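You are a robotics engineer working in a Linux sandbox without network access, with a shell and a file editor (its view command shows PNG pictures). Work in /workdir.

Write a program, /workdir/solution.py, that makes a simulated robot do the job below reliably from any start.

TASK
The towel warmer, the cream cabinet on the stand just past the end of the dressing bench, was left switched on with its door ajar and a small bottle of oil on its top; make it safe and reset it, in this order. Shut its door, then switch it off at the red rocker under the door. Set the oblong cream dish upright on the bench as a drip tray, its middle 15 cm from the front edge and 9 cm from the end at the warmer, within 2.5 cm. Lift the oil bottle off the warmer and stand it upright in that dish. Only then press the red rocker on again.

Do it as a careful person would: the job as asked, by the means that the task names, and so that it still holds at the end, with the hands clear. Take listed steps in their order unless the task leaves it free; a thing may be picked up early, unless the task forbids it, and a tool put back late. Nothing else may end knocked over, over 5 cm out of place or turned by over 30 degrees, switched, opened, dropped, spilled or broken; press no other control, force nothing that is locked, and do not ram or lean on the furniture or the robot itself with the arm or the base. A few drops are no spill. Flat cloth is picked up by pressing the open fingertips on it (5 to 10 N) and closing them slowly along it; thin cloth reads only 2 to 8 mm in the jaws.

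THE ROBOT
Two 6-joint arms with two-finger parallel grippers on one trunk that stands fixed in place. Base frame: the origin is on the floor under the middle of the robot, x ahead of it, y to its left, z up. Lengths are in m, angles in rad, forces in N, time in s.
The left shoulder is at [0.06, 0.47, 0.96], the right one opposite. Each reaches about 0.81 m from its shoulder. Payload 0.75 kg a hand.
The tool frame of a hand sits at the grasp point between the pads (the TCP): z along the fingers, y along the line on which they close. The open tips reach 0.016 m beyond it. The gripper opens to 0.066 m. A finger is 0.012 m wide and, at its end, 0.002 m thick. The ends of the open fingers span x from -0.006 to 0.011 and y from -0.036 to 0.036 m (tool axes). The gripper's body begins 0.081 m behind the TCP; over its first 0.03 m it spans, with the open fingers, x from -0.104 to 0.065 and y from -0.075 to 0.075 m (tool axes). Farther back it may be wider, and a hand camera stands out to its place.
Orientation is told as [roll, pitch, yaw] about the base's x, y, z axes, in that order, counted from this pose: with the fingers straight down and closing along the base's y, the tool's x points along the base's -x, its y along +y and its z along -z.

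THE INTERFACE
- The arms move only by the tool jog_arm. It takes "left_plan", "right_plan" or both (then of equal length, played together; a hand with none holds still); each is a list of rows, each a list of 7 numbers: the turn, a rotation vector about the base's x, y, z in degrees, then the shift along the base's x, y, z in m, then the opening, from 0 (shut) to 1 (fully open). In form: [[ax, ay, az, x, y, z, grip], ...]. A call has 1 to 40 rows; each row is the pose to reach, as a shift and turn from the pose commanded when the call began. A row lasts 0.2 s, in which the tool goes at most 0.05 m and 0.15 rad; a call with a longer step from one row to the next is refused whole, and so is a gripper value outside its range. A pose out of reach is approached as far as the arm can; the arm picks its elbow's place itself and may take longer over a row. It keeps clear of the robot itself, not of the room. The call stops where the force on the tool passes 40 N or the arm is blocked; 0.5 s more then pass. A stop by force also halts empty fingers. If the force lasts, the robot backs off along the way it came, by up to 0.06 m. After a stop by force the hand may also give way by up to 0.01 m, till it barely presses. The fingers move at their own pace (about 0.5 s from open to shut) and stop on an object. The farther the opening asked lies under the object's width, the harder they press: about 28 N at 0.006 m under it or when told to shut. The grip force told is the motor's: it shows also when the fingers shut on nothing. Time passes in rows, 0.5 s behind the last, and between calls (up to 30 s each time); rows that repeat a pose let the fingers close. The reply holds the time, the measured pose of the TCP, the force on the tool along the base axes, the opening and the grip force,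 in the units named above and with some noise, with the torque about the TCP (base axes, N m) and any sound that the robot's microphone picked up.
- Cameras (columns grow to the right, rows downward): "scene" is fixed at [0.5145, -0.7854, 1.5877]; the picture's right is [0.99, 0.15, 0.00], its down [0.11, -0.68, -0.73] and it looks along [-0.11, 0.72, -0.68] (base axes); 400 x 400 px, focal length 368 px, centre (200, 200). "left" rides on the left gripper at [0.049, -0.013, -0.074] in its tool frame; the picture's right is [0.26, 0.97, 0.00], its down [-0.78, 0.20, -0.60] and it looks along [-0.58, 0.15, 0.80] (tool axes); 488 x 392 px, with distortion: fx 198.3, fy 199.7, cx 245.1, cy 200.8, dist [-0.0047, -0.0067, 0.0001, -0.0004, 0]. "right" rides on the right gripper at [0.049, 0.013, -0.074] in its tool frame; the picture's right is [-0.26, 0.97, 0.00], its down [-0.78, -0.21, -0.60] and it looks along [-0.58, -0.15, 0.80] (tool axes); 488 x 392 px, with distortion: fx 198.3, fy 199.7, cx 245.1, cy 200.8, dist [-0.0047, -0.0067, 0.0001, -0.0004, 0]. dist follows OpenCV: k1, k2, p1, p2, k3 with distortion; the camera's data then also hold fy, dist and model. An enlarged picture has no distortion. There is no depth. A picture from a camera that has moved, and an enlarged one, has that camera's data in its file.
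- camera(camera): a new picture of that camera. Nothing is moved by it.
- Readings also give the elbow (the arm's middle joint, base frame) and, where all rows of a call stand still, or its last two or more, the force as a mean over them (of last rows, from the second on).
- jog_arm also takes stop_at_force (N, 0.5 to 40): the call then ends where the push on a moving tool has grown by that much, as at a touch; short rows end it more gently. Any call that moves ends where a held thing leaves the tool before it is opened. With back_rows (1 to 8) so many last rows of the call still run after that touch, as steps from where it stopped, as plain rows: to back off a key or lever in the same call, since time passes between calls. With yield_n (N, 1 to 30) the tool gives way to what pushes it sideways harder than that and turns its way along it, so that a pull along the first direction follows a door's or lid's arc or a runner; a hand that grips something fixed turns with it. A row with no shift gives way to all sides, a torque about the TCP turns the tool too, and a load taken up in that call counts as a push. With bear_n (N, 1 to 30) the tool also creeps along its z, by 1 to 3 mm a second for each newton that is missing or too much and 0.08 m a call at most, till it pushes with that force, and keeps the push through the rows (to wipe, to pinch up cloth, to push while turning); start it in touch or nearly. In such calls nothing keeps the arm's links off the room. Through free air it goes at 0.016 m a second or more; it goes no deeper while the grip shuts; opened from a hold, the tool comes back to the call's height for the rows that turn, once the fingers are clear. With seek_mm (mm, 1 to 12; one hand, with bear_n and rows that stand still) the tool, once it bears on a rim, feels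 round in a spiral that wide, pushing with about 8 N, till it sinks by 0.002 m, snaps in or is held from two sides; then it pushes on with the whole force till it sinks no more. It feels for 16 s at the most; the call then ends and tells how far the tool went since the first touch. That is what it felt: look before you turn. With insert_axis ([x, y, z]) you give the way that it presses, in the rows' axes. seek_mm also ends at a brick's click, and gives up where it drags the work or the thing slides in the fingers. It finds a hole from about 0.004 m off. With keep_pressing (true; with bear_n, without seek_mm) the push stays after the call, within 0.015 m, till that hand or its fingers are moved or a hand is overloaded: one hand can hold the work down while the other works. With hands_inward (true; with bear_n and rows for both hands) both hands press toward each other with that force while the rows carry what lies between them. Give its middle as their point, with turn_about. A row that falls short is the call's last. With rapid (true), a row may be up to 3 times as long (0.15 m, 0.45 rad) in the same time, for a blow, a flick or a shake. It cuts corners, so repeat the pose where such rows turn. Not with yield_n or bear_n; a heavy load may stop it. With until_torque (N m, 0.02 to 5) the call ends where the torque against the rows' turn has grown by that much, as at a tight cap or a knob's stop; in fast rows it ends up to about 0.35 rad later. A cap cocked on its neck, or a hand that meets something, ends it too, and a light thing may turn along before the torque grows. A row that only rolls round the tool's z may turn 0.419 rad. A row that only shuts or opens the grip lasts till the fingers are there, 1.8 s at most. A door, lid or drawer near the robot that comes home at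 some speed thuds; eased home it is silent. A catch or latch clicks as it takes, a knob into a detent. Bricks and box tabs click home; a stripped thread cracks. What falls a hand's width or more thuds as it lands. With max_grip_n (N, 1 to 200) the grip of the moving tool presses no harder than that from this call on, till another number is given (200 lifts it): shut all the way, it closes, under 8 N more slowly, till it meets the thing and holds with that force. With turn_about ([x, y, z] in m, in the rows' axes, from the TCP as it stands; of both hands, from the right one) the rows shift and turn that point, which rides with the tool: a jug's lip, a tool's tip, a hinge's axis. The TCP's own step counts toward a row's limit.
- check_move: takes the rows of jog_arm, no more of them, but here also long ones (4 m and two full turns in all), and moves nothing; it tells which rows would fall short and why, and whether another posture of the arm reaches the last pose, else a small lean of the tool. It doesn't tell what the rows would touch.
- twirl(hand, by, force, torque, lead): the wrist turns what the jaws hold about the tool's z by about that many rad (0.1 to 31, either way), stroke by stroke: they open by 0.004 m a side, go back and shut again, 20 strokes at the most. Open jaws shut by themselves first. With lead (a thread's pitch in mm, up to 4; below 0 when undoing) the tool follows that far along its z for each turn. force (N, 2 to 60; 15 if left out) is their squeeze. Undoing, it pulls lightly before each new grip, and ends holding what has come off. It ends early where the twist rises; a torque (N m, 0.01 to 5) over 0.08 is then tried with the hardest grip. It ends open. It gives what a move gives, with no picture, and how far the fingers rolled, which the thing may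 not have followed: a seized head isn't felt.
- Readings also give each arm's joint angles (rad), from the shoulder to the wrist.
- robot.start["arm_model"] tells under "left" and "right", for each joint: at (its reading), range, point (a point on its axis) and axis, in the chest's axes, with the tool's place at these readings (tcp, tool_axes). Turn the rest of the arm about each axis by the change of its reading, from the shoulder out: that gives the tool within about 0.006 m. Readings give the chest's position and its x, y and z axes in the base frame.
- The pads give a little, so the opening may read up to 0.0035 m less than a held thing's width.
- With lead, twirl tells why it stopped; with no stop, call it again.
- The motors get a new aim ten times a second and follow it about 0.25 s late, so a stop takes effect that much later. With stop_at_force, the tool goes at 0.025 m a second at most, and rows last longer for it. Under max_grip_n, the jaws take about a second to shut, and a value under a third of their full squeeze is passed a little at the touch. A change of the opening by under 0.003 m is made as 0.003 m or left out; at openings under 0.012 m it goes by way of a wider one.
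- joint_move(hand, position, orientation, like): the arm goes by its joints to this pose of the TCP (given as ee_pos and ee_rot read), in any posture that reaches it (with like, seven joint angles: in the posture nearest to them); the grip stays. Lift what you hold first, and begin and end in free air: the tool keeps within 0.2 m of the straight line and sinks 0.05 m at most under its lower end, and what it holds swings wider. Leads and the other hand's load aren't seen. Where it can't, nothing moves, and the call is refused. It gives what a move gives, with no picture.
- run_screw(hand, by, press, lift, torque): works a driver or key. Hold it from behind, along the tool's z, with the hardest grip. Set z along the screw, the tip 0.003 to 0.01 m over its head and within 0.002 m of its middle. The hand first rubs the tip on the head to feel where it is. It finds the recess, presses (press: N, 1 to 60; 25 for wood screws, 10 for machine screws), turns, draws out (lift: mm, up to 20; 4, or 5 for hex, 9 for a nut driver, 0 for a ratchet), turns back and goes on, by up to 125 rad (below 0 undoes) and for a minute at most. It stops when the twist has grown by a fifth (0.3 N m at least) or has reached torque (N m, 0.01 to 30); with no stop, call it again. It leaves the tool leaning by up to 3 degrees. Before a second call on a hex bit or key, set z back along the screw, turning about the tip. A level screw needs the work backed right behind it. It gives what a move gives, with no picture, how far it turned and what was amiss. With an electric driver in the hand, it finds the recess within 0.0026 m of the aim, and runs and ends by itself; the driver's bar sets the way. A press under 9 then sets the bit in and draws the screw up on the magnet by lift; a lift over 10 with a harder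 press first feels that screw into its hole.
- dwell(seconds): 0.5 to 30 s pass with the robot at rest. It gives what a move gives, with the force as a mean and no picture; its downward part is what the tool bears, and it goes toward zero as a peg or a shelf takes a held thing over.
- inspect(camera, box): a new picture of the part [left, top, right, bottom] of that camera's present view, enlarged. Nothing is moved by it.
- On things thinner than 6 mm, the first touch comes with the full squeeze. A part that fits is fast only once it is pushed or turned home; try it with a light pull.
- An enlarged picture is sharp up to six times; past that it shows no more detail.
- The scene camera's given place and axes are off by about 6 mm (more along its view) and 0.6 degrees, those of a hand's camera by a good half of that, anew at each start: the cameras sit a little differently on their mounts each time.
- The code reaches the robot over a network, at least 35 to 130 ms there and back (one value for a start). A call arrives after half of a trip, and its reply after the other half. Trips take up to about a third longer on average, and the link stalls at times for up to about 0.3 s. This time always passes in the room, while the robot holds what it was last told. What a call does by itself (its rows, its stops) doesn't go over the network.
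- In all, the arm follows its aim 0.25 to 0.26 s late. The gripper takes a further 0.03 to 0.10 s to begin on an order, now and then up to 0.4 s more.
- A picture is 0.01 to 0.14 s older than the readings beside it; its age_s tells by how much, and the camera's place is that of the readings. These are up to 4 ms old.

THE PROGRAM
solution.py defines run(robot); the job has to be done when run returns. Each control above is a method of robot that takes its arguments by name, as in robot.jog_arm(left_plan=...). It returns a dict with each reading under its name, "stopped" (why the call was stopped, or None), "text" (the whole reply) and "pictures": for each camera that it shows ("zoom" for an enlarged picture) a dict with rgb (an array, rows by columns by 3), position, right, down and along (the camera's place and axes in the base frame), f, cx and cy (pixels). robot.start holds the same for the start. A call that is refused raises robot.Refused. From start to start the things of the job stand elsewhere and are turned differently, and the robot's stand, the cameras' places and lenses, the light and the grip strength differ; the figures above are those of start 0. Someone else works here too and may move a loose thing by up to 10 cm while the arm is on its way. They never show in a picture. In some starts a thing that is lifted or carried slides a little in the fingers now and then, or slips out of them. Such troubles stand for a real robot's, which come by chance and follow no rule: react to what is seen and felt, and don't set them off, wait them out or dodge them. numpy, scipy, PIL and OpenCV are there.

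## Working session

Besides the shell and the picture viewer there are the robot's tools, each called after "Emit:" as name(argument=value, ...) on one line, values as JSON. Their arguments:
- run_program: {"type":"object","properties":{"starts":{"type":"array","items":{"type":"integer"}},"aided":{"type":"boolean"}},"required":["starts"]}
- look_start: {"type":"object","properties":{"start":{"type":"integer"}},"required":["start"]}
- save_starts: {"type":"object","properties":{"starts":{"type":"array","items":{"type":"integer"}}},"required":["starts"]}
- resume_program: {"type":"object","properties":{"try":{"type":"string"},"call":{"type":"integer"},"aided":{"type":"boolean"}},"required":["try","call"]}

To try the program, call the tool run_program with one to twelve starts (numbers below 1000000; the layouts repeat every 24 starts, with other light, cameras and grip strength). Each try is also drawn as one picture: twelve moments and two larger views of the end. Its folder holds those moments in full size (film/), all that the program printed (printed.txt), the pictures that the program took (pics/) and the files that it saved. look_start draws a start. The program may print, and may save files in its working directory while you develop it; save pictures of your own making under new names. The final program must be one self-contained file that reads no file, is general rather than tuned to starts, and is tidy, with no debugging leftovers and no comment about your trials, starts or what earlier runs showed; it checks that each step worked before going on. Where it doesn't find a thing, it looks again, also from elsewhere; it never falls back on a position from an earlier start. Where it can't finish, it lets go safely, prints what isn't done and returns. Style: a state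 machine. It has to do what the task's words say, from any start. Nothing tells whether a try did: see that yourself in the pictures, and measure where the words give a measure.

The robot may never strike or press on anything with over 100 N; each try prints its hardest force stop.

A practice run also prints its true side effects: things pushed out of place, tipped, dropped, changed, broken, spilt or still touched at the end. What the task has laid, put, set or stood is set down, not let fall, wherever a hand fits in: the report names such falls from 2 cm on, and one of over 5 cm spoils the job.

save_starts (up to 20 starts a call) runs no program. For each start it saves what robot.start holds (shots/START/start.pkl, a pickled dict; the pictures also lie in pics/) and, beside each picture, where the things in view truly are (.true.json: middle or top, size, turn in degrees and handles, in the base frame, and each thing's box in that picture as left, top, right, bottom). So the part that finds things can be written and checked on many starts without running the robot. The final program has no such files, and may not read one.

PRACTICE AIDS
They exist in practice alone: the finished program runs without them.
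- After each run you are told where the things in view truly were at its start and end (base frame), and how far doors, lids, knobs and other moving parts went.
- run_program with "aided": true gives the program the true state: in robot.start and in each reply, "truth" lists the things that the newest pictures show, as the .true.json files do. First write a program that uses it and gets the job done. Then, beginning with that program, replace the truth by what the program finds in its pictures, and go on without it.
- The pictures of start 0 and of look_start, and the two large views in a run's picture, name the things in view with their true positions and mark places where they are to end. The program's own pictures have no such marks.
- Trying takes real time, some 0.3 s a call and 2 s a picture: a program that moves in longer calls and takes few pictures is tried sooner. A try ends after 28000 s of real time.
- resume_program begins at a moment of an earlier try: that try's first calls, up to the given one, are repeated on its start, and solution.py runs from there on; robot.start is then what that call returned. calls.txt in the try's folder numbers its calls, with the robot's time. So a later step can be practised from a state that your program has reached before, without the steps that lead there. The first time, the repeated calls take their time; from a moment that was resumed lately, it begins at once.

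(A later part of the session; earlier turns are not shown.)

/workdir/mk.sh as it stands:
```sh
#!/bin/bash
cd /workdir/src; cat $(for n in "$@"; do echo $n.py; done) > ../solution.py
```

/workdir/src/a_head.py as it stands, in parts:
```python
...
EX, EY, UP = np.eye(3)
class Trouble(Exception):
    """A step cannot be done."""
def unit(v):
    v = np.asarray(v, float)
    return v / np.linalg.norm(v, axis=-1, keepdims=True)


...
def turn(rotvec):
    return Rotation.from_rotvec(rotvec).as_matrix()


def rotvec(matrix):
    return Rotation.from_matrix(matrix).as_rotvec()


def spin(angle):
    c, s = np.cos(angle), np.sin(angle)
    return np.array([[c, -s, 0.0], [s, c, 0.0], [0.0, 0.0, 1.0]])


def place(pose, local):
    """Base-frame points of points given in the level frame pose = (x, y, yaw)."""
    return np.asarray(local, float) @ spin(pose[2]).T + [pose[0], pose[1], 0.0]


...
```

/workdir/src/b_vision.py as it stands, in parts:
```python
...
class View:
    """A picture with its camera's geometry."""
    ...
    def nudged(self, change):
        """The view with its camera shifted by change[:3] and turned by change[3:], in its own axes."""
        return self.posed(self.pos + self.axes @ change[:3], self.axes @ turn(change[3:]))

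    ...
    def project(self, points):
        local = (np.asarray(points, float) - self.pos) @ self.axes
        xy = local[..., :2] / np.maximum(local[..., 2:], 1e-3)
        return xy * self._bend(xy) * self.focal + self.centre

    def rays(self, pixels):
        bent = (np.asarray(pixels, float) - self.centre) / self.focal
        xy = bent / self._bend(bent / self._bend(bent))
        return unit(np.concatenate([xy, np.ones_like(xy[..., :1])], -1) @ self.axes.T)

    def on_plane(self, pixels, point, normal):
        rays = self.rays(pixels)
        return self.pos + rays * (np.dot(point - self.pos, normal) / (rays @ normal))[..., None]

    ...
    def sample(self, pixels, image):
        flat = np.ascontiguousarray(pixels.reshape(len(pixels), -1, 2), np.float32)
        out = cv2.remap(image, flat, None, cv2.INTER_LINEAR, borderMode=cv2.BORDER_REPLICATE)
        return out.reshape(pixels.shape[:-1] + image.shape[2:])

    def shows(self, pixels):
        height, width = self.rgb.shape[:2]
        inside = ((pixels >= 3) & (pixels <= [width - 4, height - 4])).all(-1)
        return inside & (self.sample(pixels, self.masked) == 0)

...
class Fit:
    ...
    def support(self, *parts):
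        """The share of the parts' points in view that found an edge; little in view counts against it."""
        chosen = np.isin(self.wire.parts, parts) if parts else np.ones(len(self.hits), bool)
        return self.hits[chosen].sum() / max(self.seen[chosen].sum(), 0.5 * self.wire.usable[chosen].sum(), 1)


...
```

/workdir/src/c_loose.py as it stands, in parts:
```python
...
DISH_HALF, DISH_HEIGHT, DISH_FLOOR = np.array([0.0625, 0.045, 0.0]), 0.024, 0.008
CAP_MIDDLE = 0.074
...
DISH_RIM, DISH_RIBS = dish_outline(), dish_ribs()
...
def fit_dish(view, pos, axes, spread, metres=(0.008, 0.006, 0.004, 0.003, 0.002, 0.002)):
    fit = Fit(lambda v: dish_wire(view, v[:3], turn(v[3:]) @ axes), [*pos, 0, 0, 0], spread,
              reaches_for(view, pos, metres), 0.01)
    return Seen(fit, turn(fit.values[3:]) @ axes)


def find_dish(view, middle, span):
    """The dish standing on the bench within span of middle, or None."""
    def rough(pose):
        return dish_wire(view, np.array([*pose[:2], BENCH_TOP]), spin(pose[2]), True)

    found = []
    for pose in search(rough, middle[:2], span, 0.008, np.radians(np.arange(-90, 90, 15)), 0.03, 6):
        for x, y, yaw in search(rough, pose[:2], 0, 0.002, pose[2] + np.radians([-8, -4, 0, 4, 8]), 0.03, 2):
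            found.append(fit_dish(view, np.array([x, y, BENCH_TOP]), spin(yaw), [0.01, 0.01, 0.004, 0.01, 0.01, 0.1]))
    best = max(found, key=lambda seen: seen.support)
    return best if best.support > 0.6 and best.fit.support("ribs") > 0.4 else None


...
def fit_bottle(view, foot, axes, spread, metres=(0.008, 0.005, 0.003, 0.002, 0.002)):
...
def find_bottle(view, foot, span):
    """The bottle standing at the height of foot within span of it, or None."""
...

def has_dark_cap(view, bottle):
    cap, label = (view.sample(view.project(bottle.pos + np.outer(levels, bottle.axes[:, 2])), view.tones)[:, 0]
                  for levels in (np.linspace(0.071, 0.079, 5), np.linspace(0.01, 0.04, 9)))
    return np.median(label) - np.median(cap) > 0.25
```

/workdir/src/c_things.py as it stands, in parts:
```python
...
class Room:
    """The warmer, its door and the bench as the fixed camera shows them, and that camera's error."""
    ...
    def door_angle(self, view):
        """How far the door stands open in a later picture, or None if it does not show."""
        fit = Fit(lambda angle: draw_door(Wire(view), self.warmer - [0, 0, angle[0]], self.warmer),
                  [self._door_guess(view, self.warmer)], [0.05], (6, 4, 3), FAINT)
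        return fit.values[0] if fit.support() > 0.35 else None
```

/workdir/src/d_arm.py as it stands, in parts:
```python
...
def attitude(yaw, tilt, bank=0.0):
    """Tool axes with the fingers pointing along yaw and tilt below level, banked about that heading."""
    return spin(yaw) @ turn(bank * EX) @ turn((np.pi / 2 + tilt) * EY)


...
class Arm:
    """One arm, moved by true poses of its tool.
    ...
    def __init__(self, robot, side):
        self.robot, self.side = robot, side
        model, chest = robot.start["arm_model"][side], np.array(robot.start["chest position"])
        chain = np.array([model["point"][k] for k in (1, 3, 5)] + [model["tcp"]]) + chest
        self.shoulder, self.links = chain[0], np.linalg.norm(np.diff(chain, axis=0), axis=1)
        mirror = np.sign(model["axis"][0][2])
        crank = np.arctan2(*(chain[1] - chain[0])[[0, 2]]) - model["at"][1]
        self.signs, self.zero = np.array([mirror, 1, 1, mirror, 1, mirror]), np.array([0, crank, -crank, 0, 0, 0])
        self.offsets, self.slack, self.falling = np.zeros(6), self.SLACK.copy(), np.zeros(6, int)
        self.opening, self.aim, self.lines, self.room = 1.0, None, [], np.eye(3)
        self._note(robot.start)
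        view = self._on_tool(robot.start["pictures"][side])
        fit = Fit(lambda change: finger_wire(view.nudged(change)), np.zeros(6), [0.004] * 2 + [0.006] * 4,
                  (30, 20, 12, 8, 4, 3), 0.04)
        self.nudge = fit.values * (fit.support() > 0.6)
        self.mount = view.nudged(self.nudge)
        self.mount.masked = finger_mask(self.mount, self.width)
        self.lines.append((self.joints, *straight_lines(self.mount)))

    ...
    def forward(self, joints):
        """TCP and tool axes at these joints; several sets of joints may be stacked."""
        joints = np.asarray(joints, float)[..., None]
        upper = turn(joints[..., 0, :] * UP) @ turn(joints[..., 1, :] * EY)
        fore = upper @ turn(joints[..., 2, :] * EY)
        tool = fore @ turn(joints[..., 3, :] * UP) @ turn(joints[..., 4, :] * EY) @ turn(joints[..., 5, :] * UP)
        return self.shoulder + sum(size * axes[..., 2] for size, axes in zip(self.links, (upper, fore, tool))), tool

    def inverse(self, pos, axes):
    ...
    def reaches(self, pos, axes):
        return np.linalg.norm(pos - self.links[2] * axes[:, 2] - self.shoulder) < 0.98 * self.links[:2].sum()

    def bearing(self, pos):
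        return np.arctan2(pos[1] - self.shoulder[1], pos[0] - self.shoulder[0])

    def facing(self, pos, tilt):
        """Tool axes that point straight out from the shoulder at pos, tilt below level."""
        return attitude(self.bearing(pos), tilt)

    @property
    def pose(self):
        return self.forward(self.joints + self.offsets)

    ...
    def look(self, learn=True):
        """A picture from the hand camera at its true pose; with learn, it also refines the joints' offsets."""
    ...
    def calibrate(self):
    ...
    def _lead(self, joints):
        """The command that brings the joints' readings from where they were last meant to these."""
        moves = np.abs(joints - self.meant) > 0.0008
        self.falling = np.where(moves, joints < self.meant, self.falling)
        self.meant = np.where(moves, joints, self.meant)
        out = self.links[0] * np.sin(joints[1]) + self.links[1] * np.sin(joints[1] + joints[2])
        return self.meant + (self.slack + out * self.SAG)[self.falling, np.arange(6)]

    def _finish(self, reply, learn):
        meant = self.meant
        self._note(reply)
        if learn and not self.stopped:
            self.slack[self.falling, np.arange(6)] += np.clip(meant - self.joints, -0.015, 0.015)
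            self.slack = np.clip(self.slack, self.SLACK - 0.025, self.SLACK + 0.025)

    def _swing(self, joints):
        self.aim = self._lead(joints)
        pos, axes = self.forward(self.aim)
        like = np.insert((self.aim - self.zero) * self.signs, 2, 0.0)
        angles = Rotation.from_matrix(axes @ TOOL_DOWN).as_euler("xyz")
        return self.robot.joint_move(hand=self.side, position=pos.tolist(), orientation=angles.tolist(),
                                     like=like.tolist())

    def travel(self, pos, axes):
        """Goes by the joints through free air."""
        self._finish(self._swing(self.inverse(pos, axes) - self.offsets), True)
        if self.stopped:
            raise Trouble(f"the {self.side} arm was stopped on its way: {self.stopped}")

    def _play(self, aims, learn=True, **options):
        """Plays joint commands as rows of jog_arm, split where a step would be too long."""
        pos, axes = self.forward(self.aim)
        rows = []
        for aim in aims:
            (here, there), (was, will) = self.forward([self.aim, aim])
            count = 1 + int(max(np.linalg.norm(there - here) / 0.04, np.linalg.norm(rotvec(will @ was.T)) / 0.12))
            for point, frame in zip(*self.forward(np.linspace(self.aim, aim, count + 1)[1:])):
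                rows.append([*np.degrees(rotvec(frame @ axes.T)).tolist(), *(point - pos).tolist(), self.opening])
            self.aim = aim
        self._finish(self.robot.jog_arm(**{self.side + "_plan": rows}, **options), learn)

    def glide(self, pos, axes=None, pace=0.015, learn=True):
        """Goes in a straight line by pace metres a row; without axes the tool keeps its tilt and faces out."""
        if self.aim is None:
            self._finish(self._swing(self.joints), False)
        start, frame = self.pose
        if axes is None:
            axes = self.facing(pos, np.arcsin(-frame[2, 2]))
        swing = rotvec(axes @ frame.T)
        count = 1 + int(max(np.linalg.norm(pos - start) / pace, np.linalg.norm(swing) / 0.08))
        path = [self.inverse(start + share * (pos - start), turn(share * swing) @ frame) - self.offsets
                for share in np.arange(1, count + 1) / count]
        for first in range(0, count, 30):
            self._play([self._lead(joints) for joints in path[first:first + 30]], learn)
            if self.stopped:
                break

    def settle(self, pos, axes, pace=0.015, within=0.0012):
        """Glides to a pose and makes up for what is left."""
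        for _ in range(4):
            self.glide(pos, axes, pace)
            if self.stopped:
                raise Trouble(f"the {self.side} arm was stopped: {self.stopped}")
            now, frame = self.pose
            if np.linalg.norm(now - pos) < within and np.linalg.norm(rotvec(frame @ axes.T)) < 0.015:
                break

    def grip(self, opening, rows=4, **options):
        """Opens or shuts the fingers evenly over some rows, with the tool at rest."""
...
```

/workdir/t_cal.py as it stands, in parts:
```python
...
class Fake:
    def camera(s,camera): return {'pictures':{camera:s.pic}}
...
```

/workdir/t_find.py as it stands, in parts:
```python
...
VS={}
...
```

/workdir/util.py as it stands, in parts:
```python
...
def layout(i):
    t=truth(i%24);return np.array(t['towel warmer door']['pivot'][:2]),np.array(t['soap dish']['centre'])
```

View /workdir/v/a.png

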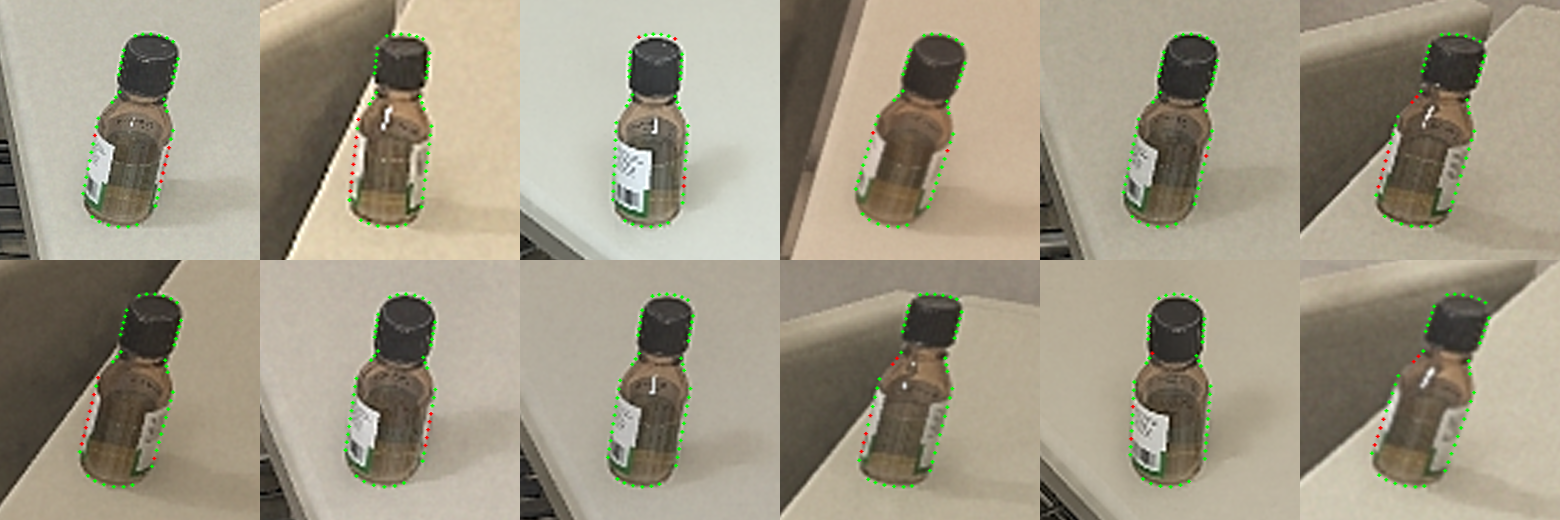

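```bash
cd /workdir; python - <<'E'
s=open('src/c_loose.py').read()
a=s.index('def has_dark_cap')
s=s[:a]+'''def has_dark_cap(view, bottle):
    """Whether the cap is dark and the shoulder under it amber."""
    cap, shoulder = (np.median(view.sample(view.project(bottle.pos + np.outer(levels, bottle.axes[:, 2])), view.tones), 0)
                     for levels in (np.linspace(0.071, 0.079, 5), np.linspace(0.049, 0.055, 5)))
    return cap[0] < np.percentile(view.tones[..., 0], 85) - 0.45 and (cap - shoulder) @ [0, 0.6, -0.8] > 0.08


def redness(view):
    return view.tones @ np.float32([0.0, -1.0, 0.3])


def find_rocker(view, guess, within):
    """The pixel at the middle of the red rocker, within that many metres of guess, or None."""
    scale, expected, red = view.scale(guess), view.project(guess), redness(view)
    red = red - np.median(red)
    count, labels, stats, middles = cv2.connectedComponentsWithStats((red > 0.5).astype(np.uint8))
    found = [k for k in range(1, count) if 0.4 < stats[k, cv2.CC_STAT_AREA] / (0.014 * 0.022 * scale ** 2) < 2.5
             and np.linalg.norm(middles[k] - expected) < within * scale]
    if not found:
        return None
    blob = labels == max(found, key=lambda k: stats[k, cv2.CC_STAT_AREA])
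    whole = (cv2.dilate(blob.astype(np.uint8), np.ones((7, 7), np.uint8)) > 0) & (red > 0.5 * np.median(red[blob]))
    pixels = np.argwhere(whole)[:, ::-1].astype(float)
    return pixels.mean(0) if view.shows(pixels).mean() > 0.95 else None


def lamp_lit(view, lamp):
    """Whether the lamp beside the rocker glows; None where it is out of sight."""
    around = view.project(lamp) + view.scale(lamp) * 0.0005 * (np.mgrid[:29, :29].transpose(1, 2, 0) - 14)
    if view.shows(around).mean() < 0.9:
        return None
    red = view.sample(around, view.rgb)[..., 0].astype(float)
    return red.max() > min(1.45 * np.median(red), 245)


def meeting_point(sights, guess):
    """The point nearest to rays given as (origin, direction), drawn a little toward guess."""
    across = [np.eye(3) - np.outer(way, way) for _, way in sights]
    return np.linalg.solve(sum(across) + 0.002 * np.eye(3),
                           sum(a @ origin for a, (origin, _) in zip(across, sights)) + 0.002 * guess)


'''
s=s.replace('''    best = max(found, key=lambda seen: seen.support)
    return best if best.support > 0.6 and best.fit.support("ribs") > 0.4 else None
''','''    found = [seen for seen in found if seen.support > 0.6 and seen.fit.support("ribs") > 0.4 and is_smooth(view, seen)]
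    return max(found, key=lambda seen: seen.support, default=None)


def is_smooth(view, dish):
    """Whether the dish's wall is plain, unlike wicker or towelling."""
    rim, outward = DISH_RIM
    wall = view.project((rim - 0.011 * outward) @ dish.axes.T + dish.pos)
    steps = [view.sample(wall + shift, view.tones) - view.sample(wall - shift, view.tones) for shift in np.eye(2)]
    return np.median(np.hypot(*steps)[:, 0]) < 0.04
''')
open('src/c_loose.py','w').write(s)

s=open('src/d_arm.py').read()
s=s.replace('''    def facing(self, pos, tilt):
        """Tool axes that point straight out from the shoulder at pos, tilt below level."""
        return attitude(self.bearing(pos), tilt)
''','''    def facing(self, pos, tilt, twist=0.0):
        """Tool axes that point straight out from the shoulder at pos, tilt below level."""
        return attitude(self.bearing(pos), tilt) @ spin(twist)

    def bringing(self, point, target, tilt, twist=0.0):
        """The pose facing out that brings a point in tool axes to target."""
        pos = target
        for _ in range(6):
            pos = target - self.facing(pos, tilt, twist) @ point
        return pos, self.facing(pos, tilt, twist)
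''')
a=s.index('    def travel');b=s.index('    def _play')
s=s[:a]+'''    def travel(self, pos, axes):
        """Goes by the joints through free air."""
        self.hand = spin(-self.bearing(pos)) @ axes
        self._finish(self._swing(self.inverse(pos, axes) - self.offsets), True)
        if self.stopped:
            raise Trouble(f"the {self.side} arm was stopped on its way: {self.stopped}")

    def _rejoin(self):
        """After a stop the commanded pose is unknown; this sets it to where the arm stands."""
        if self.aim is None:
            self._finish(self._swing(self.joints), False)

    def _line(self, pos, axes, pace):
        """Joint commands along a straight line; the hand's attitude changes evenly as seen from the waist."""
        self._rejoin()
        start, first = self.pose[0], self.hand
        self.hand = spin(-self.bearing(pos)) @ axes
        swing = rotvec(self.hand @ first.T)
        count = 1 + int(max(np.linalg.norm(pos - start) / pace, np.linalg.norm(swing) / 0.08))
        for share in np.arange(1, count + 1) / count:
            point = start + share * (pos - start)
            yield point, self.inverse(point, spin(self.bearing(point)) @ turn(share * swing) @ first) - self.offsets

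'''+s[b:]
a=s.index('    def glide');b=s.index('    def settle')
s=s[:a]+'''    def glide(self, pos, axes, pace=0.015, learn=True):
        """Goes in a straight line by pace metres a row."""
        path = [joints for _, joints in self._line(pos, axes, pace)]
        for first in range(0, len(path), 30):
            self._play([self._lead(joints) for joints in path[first:first + 30]], learn)
            if self.stopped:
                raise Trouble(f"the {self.side} arm was stopped: {self.stopped}")

    def feel(self, pos, axes, pace, give):
        """Creeps toward a pose till a click is heard or the tool hangs back by give; tells whether either came."""
        way = unit(pos - self.pose[0])
        steps = [(point, self._lead(joints)) for point, joints in self._line(pos, axes, pace)]
        for point, aim in steps:
            self._play([aim], False)
            if self.clicked or self.stopped or (point - self.pose[0]) @ way > give:
                return True
        return False

'''+s[b:]
s=s.replace('''            self.glide(pos, axes, pace)
            if self.stopped:
                raise Trouble(f"the {self.side} arm was stopped: {self.stopped}")
''','''            self.glide(pos, axes, pace)
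''')
s=s.replace('''        if self.aim is None:
            self._finish(self._swing(self.joints), False)
        plan =''','''        self._rejoin()
        plan =''')
s=s.replace('''        self._note(robot.start)
''','''        self._note(robot.start)
        self.hand = spin(-self.bearing(self.pose[0])) @ self.pose[1]
''')
open('src/d_arm.py','w').write(s)
E
cat > src/e_job.py <<'E'
# ------------------------------------------------------------------ the job

JAWS = 0.066
PADS = np.array([0.002, 0.0, 0.002])
DISH_PLACE = np.array([0.15, -0.09, BENCH_TOP])
ROCKER, LAMP = np.array([0.015, -0.358, 0.834]), np.array([0.003, 0.0355, 0.0])
HANDOVER = np.array([-0.055, -0.52, STAND_TOP])


def in_sight(distance):
    """The point in tool axes that the hand camera sees best at this distance, clear of the fingers."""
    return np.array([0.049 - 0.17 * distance, 0.0, 0.985 * distance - 0.074])


class Job:
    def __init__(self, robot):
        self.robot = robot
        self.left, self.right = Arm(robot, "left"), Arm(robot, "right")
        self.room = self.rocker = None

    def scene(self):
        """The fixed camera's whole view at twice its size."""
        plain = self.robot.camera(camera="scene")["pictures"]["scene"]
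        height, width = (size // 2 for size in plain["rgb"].shape[:2])
        tiles = []
        for top, left in itertools.product((0, height), (0, width)):
            zoom = self.robot.inspect(camera="scene", box=[left, top, left + width, top + height])["pictures"]["zoom"]
            small = cv2.resize(zoom["rgb"], (width, height), interpolation=cv2.INTER_AREA)
            gain = np.median((plain["rgb"][top:top + height, left:left + width] + 1.0) / (small + 1.0), axis=(0, 1))
            tiles.append({**zoom, "rgb": zoom["rgb"] * gain})
        rgb = np.vstack([np.hstack([tile["rgb"] for tile in row]) for row in (tiles[:2], tiles[2:])])
        view = View({**tiles[0], "rgb": np.clip(rgb, 0, 255).astype(np.uint8)})
        return view.nudged(self.room.nudge) if self.room else view

    def park_right(self):
        pos = self.right.shoulder + spin(-1.1) @ [0.24, 0.0, 0.2]
        self.right.travel(pos, self.right.facing(pos, np.pi / 2))

    def survey(self):
        self.park_right()
        self.room = Room(self.scene())
        for arm in (self.left, self.right):
            arm.room = spin(self.room.corner[2])
            arm.calibrate()
        return "shut the door"

    def shut_door(self):
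        arm, room, tilt = self.left, self.room, np.radians(35)

        def on_door(angle, out):
            return arm.bringing(0.016 * UP, place(room.warmer - [0, 0, angle], (-out, -0.27, 1.06)), tilt)

        arm.travel(*on_door(room.door, 0.05))
        arm.grip(0.0, 1)
        arm.look()
        for angle in np.linspace(room.door, 0.09, 4):
            arm.glide(*on_door(angle, 0.0), pace=0.008, learn=False)
        arm.feel(*on_door(0.0, -0.04), pace=0.004, give=0.018)
        arm.glide(*on_door(0.0, 0.08))
        print("door", room.door_angle(self.scene()))
        return "switch off"

    def view_rocker(self, guess, aside):
        arm = self.left
        arm.settle(*arm.bringing(in_sight(0.17) + [-0.015, aside, 0.0], guess, np.radians(27)), pace=0.03, within=0.005)
        return arm.look()

    def press_rocker(self, on):
        arm, room = self.left, self.room
        inward, along, _ = spin(room.warmer[2]).T
        guess = place(room.warmer, ROCKER)
        arm.travel(*arm.bringing(in_sight(0.2), guess + 0.04 * UP, np.radians(27)))
        arm.grip(0.0, 1)
        views = [self.view_rocker(guess, aside) for aside in (0.0, 0.06)]
        rocker = meeting_point([(v.pos, v.rays(find_rocker(v, guess, 0.04))) for v in views], guess)
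        lamp = rocker + spin(room.warmer[2]) @ LAMP
        print("rocker", (rocker - guess).round(4), [lamp_lit(v, lamp) for v in views])
        spot = rocker + (0.004 if on else -0.004) * along + 0.003 * UP

        def before(gap):
            return arm.bringing(np.array([-0.0016, 0.003, 0.0158]), spot - gap * inward, np.radians(27))

        arm.settle(*before(0.03))
        arm.settle(*before(0.014), pace=0.005)
        arm.look(False)
        arm.feel(*before(-0.02), pace=0.002, give=0.009)
        arm.look(False)
        arm.glide(*before(0.04), pace=0.01, learn=False)
        print("lamp", lamp_lit(self.view_rocker(guess, 0.0), lamp))
        arm.travel(*arm.bringing(np.zeros(3), place(room.warmer, (-0.15, -0.25, 1.1)), np.radians(20)))

    def switch_off(self):
        self.press_rocker(False)
        return "set the dish"

    def dish_grip(self, pos, yaw, tilt):
        """The tool's pose that pinches the long wall on the right of a dish."""
        axes = attitude(yaw, tilt, np.radians(12))
        wall = pos + spin(yaw) @ [0.0, 0.0035 - DISH_HALF[1], DISH_HEIGHT - 0.008]
        return wall - axes @ [0.003, 0.0, 0.009], axes

    def set_dish(self):
        arm, room = self.right, self.room
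        goal = place(room.corner, DISH_PLACE)
        dish = find_dish(self.scene(), place(room.corner, (0.17, -0.25, 0)), (0.17, 0.25))
        arm.travel(arm.shoulder + [0.29, 0.0, 0.14], attitude(0, np.radians(60)))
        arm.travel(*arm.bringing(in_sight(0.22), dish.pos, np.radians(58)))
        dish = find_dish(arm.look(), dish.pos, 0.13)
        print("dish", dish.pos.round(4), dish.yaw, dish.support)
        tilt = next(t for t in np.radians([68, 64, 60, 55, 50, 45]) if all(
            arm.reaches(*self.dish_grip(p + 0.05 * UP, y, t)) for p, y in ((dish.pos, dish.yaw), (goal, room.corner[2]))))
        pos, axes = self.dish_grip(dish.pos, dish.yaw, tilt)
        arm.grip(0.55, 1)
        arm.settle(pos - 0.05 * axes[:, 2], axes, pace=0.025)
        dish = find_dish(arm.look(False), dish.pos, 0.03)
        print("dish", dish.pos.round(4), dish.yaw, dish.support, np.degrees(tilt))
        pos, axes = self.dish_grip(dish.pos, dish.yaw, tilt)
        arm.settle(pos - 0.025 * axes[:, 2], axes)
        arm.settle(pos, axes, pace=0.006)
        arm.look(False)
        arm.grip(0.0, 5)
        inner = (axes.T @ (dish.pos - pos), axes.T @ dish.axes)
        arm.settle(pos + 0.03 * UP, axes, pace=0.006, within=0.004)
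        for where in (0, 1):
            here, frame = arm.pose
            held = fit_dish(arm.look(False), here + frame @ inner[0], frame @ inner[1], [0.005] * 3 + [0.1] * 3,
                            (0.012, 0.01, 0.008, 0.006, 0.004, 0.003, 0.002, 0.002))
            print("held", (frame.T @ (held.pos - here) - inner[0]).round(4), np.degrees(rotvec(held.axes)).round(1), held.support)
            if where == 0:
                pos, axes = self.dish_grip(goal, room.corner[2], tilt)
                arm.settle(pos + 0.03 * UP, axes, within=0.003)
        arm.glide(pos + 0.012 * UP, axes, pace=0.005)
        arm.feel(pos - 0.015 * UP, axes, 0.002, 0.003)
        arm.grip(0.5, 6)
        arm.glide(arm.pose[0] - 0.05 * axes[:, 2], axes, pace=0.008, learn=False)
        arm.grip(1.0, 1)
        arm.settle(*arm.bringing(in_sight(0.2), goal, np.radians(50)), pace=0.025, within=0.005)
        self.dish = find_dish(arm.look(), goal, 0.05)
        print("placed", (self.dish.pos - goal).round(4))
        arm.travel(arm.shoulder + [0.29, 0.0, 0.14], attitude(0, np.radians(60)))
        return "fetch the bottle"

    def take_bottle(self, arm, foot, tilt):
        arm.grip(1.0, 1)
        arm.travel(*arm.bringing(in_sight(0.19), foot + 0.045 * UP, tilt))
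        bottle = find_bottle(arm.look(), foot, 0.13)
        print("bottle", (bottle.pos - foot).round(4), bottle.support)
        for gap in (0.05, 0.0):
            arm.settle(*arm.bringing(PADS + gap * UP, bottle.pos + CAP_MIDDLE * UP, tilt), pace=0.01)
            again = fit_bottle(arm.look(False), bottle.pos, np.eye(3), [0.005, 0.005, 0.005, 0.01, 0.01])
            print("bottle", (again.pos - bottle.pos).round(4), again.support)
            bottle = again
        arm.grip(0.0, 8)
        pos, axes = arm.pose
        inner = (axes.T @ (bottle.pos - pos), axes.T)
        arm.settle(pos + 0.02 * UP, arm.facing(pos, tilt), pace=0.005, within=0.004)
        self.held_bottle(arm, inner)
        return inner

    def held_bottle(self, arm, inner):
        here, frame = arm.pose
        held = fit_bottle(arm.look(False), here + frame @ inner[0], frame @ inner[1], [0.005] * 3 + [0.1] * 2)
        print("held", (frame.T @ (held.pos - here) - inner[0]).round(4), held.axes[:, 2].round(3), held.support)

    def put_bottle(self, arm, inner, foot, tilt):
        arm.settle(*arm.bringing(inner[0], foot + 0.03 * UP, tilt), within=0.002)
        self.held_bottle(arm, inner)
        arm.glide(*arm.bringing(inner[0], foot + 0.014 * UP, tilt), pace=0.005)
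        arm.feel(*arm.bringing(inner[0], foot - 0.02 * UP, tilt), 0.002, 0.003)
        arm.grip(1.0, 10)
        pos, axes = arm.pose
        arm.glide(*arm.bringing(0.08 * UP, pos, tilt), pace=0.01, learn=False)
        print("stood", (find_bottle(arm.look(), foot, 0.03).pos - foot).round(4))

    def fetch_bottle(self):
        arm, room, tilt = self.left, self.room, np.radians(13)
        bottle = find_bottle(self.scene(), place(room.warmer, (0.15, -0.2, WARMER_TOP)), (0.16, 0.22))
        arm.travel(*arm.bringing(np.zeros(3), place(room.warmer, (-0.13, -0.23, 1.22)), tilt))
        inner = self.take_bottle(arm, bottle.pos, tilt)
        for z in (WARMER_TOP + 0.02, STAND_TOP + 0.03):
            arm.glide(*arm.bringing(inner[0], place(room.warmer, (-0.105, -0.49, z)), tilt))
        self.put_bottle(arm, inner, place(room.warmer, HANDOVER), tilt)
        arm.travel(*arm.bringing(np.zeros(3), place(room.warmer, (-0.17, -0.36, 1.0)), np.radians(20)))
        arm.travel(*arm.bringing(np.zeros(3), place(room.warmer, (-0.15, -0.2, 1.1)), np.radians(30)))
        return "stand the bottle"

    def stand_bottle(self):
        arm, room = self.right, self.room
        foot = place(room.warmer, HANDOVER)
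        tilt = next(t for t in np.radians([54, 50, 46, 42, 38, 34]) if all(
            arm.reaches(*arm.bringing(PADS, p, t)) for p in (foot + 0.165 * UP, self.dish.pos + 0.12 * UP)))
        print("tilt", np.degrees(tilt))
        arm.travel(*arm.bringing(in_sight(0.28), foot + 0.045 * UP, tilt))
        inner = self.take_bottle(arm, foot, tilt)
        high = self.dish.pos[2] + 0.04
        for point in (foot, self.dish.pos):
            arm.glide(*arm.bringing(inner[0], np.array([*point[:2], high]), tilt))
        self.put_bottle(arm, inner, self.dish.pos + DISH_FLOOR * UP, tilt)
        arm.travel(arm.shoulder + [0.29, 0.0, 0.14], attitude(0, np.radians(60)))
        return "switch on"

    def switch_on(self):
        self.press_rocker(True)
        return None


def run(robot):
    job = Job(robot)
    states = {"survey": job.survey, "shut the door": job.shut_door, "switch off": job.switch_off,
              "set the dish": job.set_dish, "fetch the bottle": job.fetch_bottle,
              "stand the bottle": job.stand_bottle, "switch on": job.switch_on}
    state = "survey"
    while state:
        state = states[state]()
E
cat > src/z_log.py <<'E'


import pickle, sys, traceback
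LOG=[];_out=open('log.txt','w')
def _w(*a): print(*a,file=_out,flush=True)
_print=print
def print(*a): _w('##',*a)
def _wrap(name):
    f=getattr(Arm,name)
    def g(self,*a,**k):
        try: return f(self,*a,**k)
        finally:
            p,R=self.pose
            extra=''
            if name in('glide','travel','feel'): extra=f'err={np.round((p-a[0])*1e3,1)} rot={np.degrees(np.linalg.norm(rotvec(R@a[1].T))):.1f}'
            if name=='_play': extra=f'err={np.round((p-self.forward(self.aim+self.offsets)[0])*1e3,1)}' if self.aim is not None else ''
            if name!='_play' or sys._getframe(1).f_code.co_name=='feel':
                r=self.last
                _w(f"[{N[0]}] t={r['time_s']} {self.side[0]} {name} p={np.round(p,4)} {extra} w={self.width} F={r[self.side+'_wrist_force']}",self.stopped or '',*[l for l in r['text'].split('\n') if 'heard' in l])
    setattr(Arm,name,g)
_note=Arm._note
def _n(self,r): self.last=r;_note(self,r)
Arm._note=_n
for _k in('glide','travel','feel','grip','_play'): _wrap(_k)
_look=Arm.look
def _l(self,*a,**k):
    v=_look(self,*a,**k);LOG.append((N[0],self.side,v.pos,v.axes,self.width,self.pose,self.offsets));_w(f'[{N[0]}] look {self.side} off={np.degrees(self.offsets).round(1)}');return v
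Arm.look=_l
N=[0]
class _R:
    def __init__(s,r): s._r=r;s.start=r.start;s.Refused=r.Refused
    def __getattr__(s,k):
        f=getattr(s._r,k)
        def g(**kw):
            N[0]+=1;r=f(**kw)
            if 'truth' in r: _w('   truth',[(t['name'][-8:],t.get('centre'),t.get('tilt',t.get('now'))) for t in r['truth'] if t['name'] in('soap dish','oil dropper bottle','towel warmer switch')])
            return r
        return g
_run=run
def run(robot):
    np.set_printoptions(suppress=True,linewidth=200)
    try: _run(_R(robot))
    except Exception: _print(traceback.format_exc()[-600:]);_w(traceback.format_exc())
    pickle.dump(LOG,open('log.pkl','wb'))
E
echo 'cd /workdir; ./mk.sh a_head b_vision c_things c_loose d_arm e_job z_log' > mkd.sh; chmod +x mkd.sh; ./mkd.sh
cat >> t_find.py <<'E'
for s in (19,20,27,7):
    p,dish=layout(s);v=VS[s,'left',0];gs=np.array([p[0]+.015,p[1]-.358,.834]);px=find_rocker(v,gs,.04);P=v.on_plane(px,gs,EX)
    print(s,px,(P-gs)*1e3,lamp_lit(v,P+[.003,.0355,0]),lamp_lit(v,P+[.003,.06,0]),redness(v).max()-np.median(redness(v)))
E
python t_find.py
```

```text
10 [  -0.9   -0.9] [  -3.4   -0.8] [  -0.0   -0.0   24.9] dish [  -0.5    0.4   -2.3] 0.89 0 bottle [   0.2    1.6   -1.4] 0.88 -0 0.9 0.4 neg None None
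12 [  -3.0   -2.9] [  -0.6   -2.2] [  -0.1   -0.1   24.5] dish [  -4.2    2.1   -1.6] 0.86 2 bottle [  -3.1   -1.9   -0.2] 0.83 0 0.9 0.4 neg None None
13 [  -4.8   -5.5] [  -0.4    4.0] [  -0.6   -0.6   24.3] dish [   0.0    5.4   -1.8] 0.67 0 bottle [  -1.9   -2.4   -1.9] 0.92 0 0.9 0.4 neg None None
18 [  -4.2   -1.5] [   0.6   -1.3] [  -0.0   -0.0   24.1] dish [  -0.2    0.1   -3.5] 0.97 -0 bottle [   0.6    1.9   -2.4] 0.98 -0 0.9 0.4 neg None None
19 [  -1.5   -0.4] [   0.2    1.1] [  -0.0   -0.0   24.9] dish [   1.2    2.1   -3.3] 0.98 0 bottle [   1.2    3.9   -2.5] 1.00 -0 0.9 0.4 neg None None
2 [  -0.1   -3.9] [  -0.5   -5.2] [  -0.1   -0.1   24.7] dish [  -3.8   -2.0   -1.4] 0.85 -0 bottle [  -2.1   -4.0   -0.3] 0.85 0 0.9 0.4 neg None None
20 [  -2.0    3.3] [  -0.7    2.9] [  -0.0    0.0   24.7] dish [  -2.8    4.1   -3.0] 0.98 0 bottle [  -3.3    3.9   -0.1] 0.81 0 0.9 0.4 neg None None
27 [  -4.5   -9.3] [  -0.5   -0.1] [  -0.1   -0.1   24.5] dish [   0.7    0.1   -0.7] 0.76 -0 bottle [  -0.1   -3.9   -1.1] 0.90 -0 1.0 0.4 neg None None
30 [  -6.8  -11.5] [  -2.5   -3.7] [  -0.1   -0.1   24.5] dish [  -1.7    1.6   -1.7] 0.85 0 bottle [  -2.1   -5.0   -1.3] 1.00 0 1.1 0.5 neg None None
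35 [  -0.7    1.5] [  -0.4    1.4] [   0.0    0.0   24.9] dish [  -2.1    5.4   -2.4] 0.95 0 bottle [  -2.5    2.9    0.5] 0.88 -0 1.1 0.5 neg None None
37 [  -4.8   -4.2] [   0.0    5.4] [  -0.5   -0.5   24.5] dish [  -1.4    6.3   -0.8] 0.76 -0 bottle [  -2.9   -1.1   -0.2] 0.94 -0 1.0 0.5 neg None None
7 [   1.1    0.5] [   0.5    0.4] [  -0.2   -0.2   24.7] dish [  -2.0    2.4   -1.0] 0.85 -0 bottle [  -1.7    1.7   -0.5] 0.88 0 0.9 0.4 neg None None
19 ['[  -2.5    0.6   -1.0] 0.90 -0', '[  -2.6    1.3   -0.2] 0.85 0', 'None', 'None']
19 ['[   0.0  -13.2    1.1] 1.00 -0', '[   0.1  -13.2    1.0] 1.00 -0', '[   0.5  -13.3    0.9] 1.00 -0', '[  -0.0  -13.2    1.1] 1.00 -0']
20 ['[  -0.3    1.7   -2.5] 0.84 -0', '[  -0.1    2.9   -1.8] 0.80 0', 'None', 'None']
20 ['[   5.2    6.9    4.6] 0.98 -0', '[   5.6    6.8    4.4] 0.98 -0', '[   5.5    6.9    4.4] 0.98 -0', '[   5.4    6.9    4.5] 0.98 -0']
27 ['[   0.5    3.3   -0.5] 0.82 -0', '[   1.8    1.7   -0.8] 0.78 0', 'None', 'None']
27 ['[   2.3    0.4   -1.6] 1.00 0', '[   2.0    0.5   -1.5] 1.00 0', '[   2.1    0.4   -1.6] 1.00 0', '[   1.8    0.5   -1.4] 1.00 0']
7 ['[   9.7   -4.4    2.3] 0.80 -1', '[  10.0   -4.0    2.0] 0.81 -0', 'None', 'None']
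7 ['[   6.1    9.2    0.9] 0.98 0', '[   6.1    9.2    0.9] 0.98 0', '[   6.9    9.1    0.6] 0.98 0', '[   5.9    9.2    1.0] 0.96 0']
19 [ 259.1  147.2] [   0.0  -13.6    0.5] True False 1.2511182
20 [ 315.8  151.7] [   0.0    7.1    5.9] True False 1.2961615
27 [ 326.1  151.2] [   0.0    5.5   -0.6] True False 1.2110552
7 [ 296.9  151.5] [   0.0    9.6    2.8] True False 1.2981479
```

Emit:
run_program(starts=[19], aided=true)

```text
start 19: the program crashed; ended at 2 s after 1 calls; force stops 0; side effects: none; picture: runs/009_start19/film.png
truly, at the start (base frame, m): towel warmer door middle [0.438, 0.343, 0.999], turned to 25.0 degrees (shut 0.0, open 110.0); soap dish middle [0.501, -0.315, 0.862], turned 180.0 degrees; dressing bench top top [0.79, -0.81, 0.85], turned -180.0 degrees; oil dropper bottle middle [0.58, 0.24, 1.18], turned 180.0 degrees; lid middle [0.58, 0.24, 1.214], turned -180.0 degrees
truly, at the end (base frame, m): towel warmer door middle [0.438, 0.343, 0.999], turned to 25.0 degrees (shut 0.0, open 110.0); soap dish middle [0.501, -0.315, 0.862], turned 180.0 degrees; dressing bench top top [0.79, -0.81, 0.85], turned -180.0 degrees; oil dropper bottle middle [0.58, 0.24, 1.18], turned 180.0 degrees; lid middle [0.58, 0.24, 1.214], turned -180.0 degrees
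truly, parts that move: towel warmer door turns from 0 (shut) to 110 (open) degrees: 25 at the start, 25 to 25 on the way, 25 at the end
^^^^^^
  File "solution.py", line 1030, in g
    if 'truth' in r: _w('   truth',[(t['name'][-8:],t.get('centre'),t.get('tilt',t.get('now'))) for t in r['truth'] if t['name'] in('soap dish','oil dropper bottle','towel warmer switch')])
                     ~~^^^^^^^^^^^^^^^^^^^^^^^^^^^^^^^^^^^^^^^^^^^^^^^^^^^^^^^^^^^^^^^^^^^^^^^^^^^^^^^^^^^^^^^^^^^^^^^^^^^^^^^^^^^^^^^^^^^^^^^^^^^^^^^^^^^^^^^^^^^^^^^^^^^^^^^^^^^^^^^^^^^^^^
  File "solution.py", line 999, in _w
    def _w(*a): print(*a,file=_out,flush=True)
                ~~~~~^^^^^^^^^^^^^^^^^^^^^^^^^
TypeError: print() got an unexpected keyword argument 'file'

During handling of the above exception, another exception occurred:

Traceback (most recent call last):
  File "solution.py", line 1036, in run
    try: _run(_R(robot))
         ~~~~^^^^^^^^^^^
  File "solution.py", line 994, in run
    state = states[state]()
  File "solution.py", line 820, in survey
    self.park_right()
    ~~~~~~~~~~~~~~~^^
  File "solution.py", line 817, in park_right
    self.right.travel(pos, self.right.facing(pos, np.pi / 2))
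    ~~~~~~~~~~~~~~~~~^^^^^^^^^^^^^^^^^^^^^^^^^^^^^^^^^^^^^^^^
  File "solution.py", line 1013, in g
    _w(f"[{N[0]}] t={r['time_s']} {self.side[0]} {name} p={np.round(p,4)} {extra} w={self.width} F={r[self.side+'_wrist_force']}",self.stopped or '',*[l for l in r['text'].split('\n') if 'heard' in l])
    ~~^^^^^^^^^^^^^^^^^^^^^^^^^^^^^^^^^^^^^^^^^^^^^^^^^^^^^^^^^^^^^^^^^^^^^^^^^^^^^^^^^^^^^^^^^^^^^^^^^^^^^^^^^^^^^^^^^^^^^^^^^^^^^^^^^^^^^^^^^^^^^^^^^^^^^^^^^^^^^^^^^^^^^^^^^^^^^^^^^^^^^^^^^^^^^^^^^^^
  File "solution.py", line 999, in _w
    def _w(*a): print(*a,file=_out,flush=True)
                ~~~~~^^^^^^^^^^^^^^^^^^^^^^^^^
TypeError: print() got an unexpected keyword argument 'file'

During handling of the above exception, another exception occurred:

Traceback (most recent call last):
  File "solution.py", line 1037, in run
    except Exception: _print(traceback.format_exc()[-600:]);_w(traceback.format_exc())
                                                            ~~^^^^^^^^^^^^^^^^^^^^^^^^
  File "solution.py", line 999, in _w
    def _w(*a): print(*a,file=_out,flush=True)
                ~~~~~^^^^^^^^^^^^^^^^^^^^^^^^^
TypeError: print() got an unexpected keyword argument 'file'
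```

```bash
cd /workdir; sed -i 's/^def _w(\*a): print(/def _w(*a): _print(/' src/z_log.py; sed -i "s/_print(traceback.format_exc()\[-600:\])/_print('EXC',traceback.format_exc().strip().split('\\\\n')[-1][:200])/" src/z_log.py; ./mkd.sh; wc -l solution.py; tail -3 solution.py
```

```text
1038 solution.py
    try: _run(_R(robot))
    except Exception: _print('EXC',traceback.format_exc().strip().split('\n')[-1][:200]);_w(traceback.format_exc())
    pickle.dump(LOG,open('log.pkl','wb'))
```

Emit:
run_program(starts=[19], aided=true)

```text
start 19: the program ran to its end; ended at 48 s after 58 calls; force stops 0; side effects: none; picture: runs/010_start19/film.png
truly, at the start (base frame, m): towel warmer door middle [0.438, 0.343, 0.999], turned to 25.0 degrees (shut 0.0, open 110.0); soap dish middle [0.501, -0.315, 0.862], turned 180.0 degrees; dressing bench top top [0.79, -0.81, 0.85], turned -180.0 degrees; oil dropper bottle middle [0.58, 0.24, 1.18], turned 180.0 degrees; lid middle [0.58, 0.24, 1.214], turned -180.0 degrees
truly, at the end (base frame, m): towel warmer door middle [0.527, 0.329, 0.999], turned to -0.0 degrees (shut 0.0, open 110.0); towel warmer switch middle [0.528, 0.18, 0.834], turned to 7.0 degrees (shut -7.0, open 7.0); soap dish middle [0.592, -0.282, 0.862], turned 177.0 degrees; oil dropper bottle middle [0.58, 0.24, 1.18], turned 180.0 degrees; rubber duck middle [0.672, -0.46, 0.888], turned -140.0 degrees; lid middle [0.58, 0.24, 1.214], turned -180.0 degrees; cream rolled towel middle [0.75, -0.22, 0.893], turned -90.0 degrees; bench top left drawer middle [0.624, -0.279, 0.634], slid to 0.0 (shut 0.0, open 0.43); teaspoon middle [0.9, -0.46, 0.857], turned -100.0 degrees
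truly, parts that move: towel warmer door turns from 0 (shut) to 110 (open) degrees: 25 at the start, 0 to 25 on the way, -0 at the end; towel warmer switch turns from -7 (shut) to 7 (open) degrees: 7 at the start, 7 to 7 on the way, 7 at the end; bench top left drawer slides from 0 (shut) to 430 (open) mm: 0 at the start, 0 to 0 on the way, 0 at the end
EXC AttributeError: 'NoneType' object has no attribute 'pos'
```

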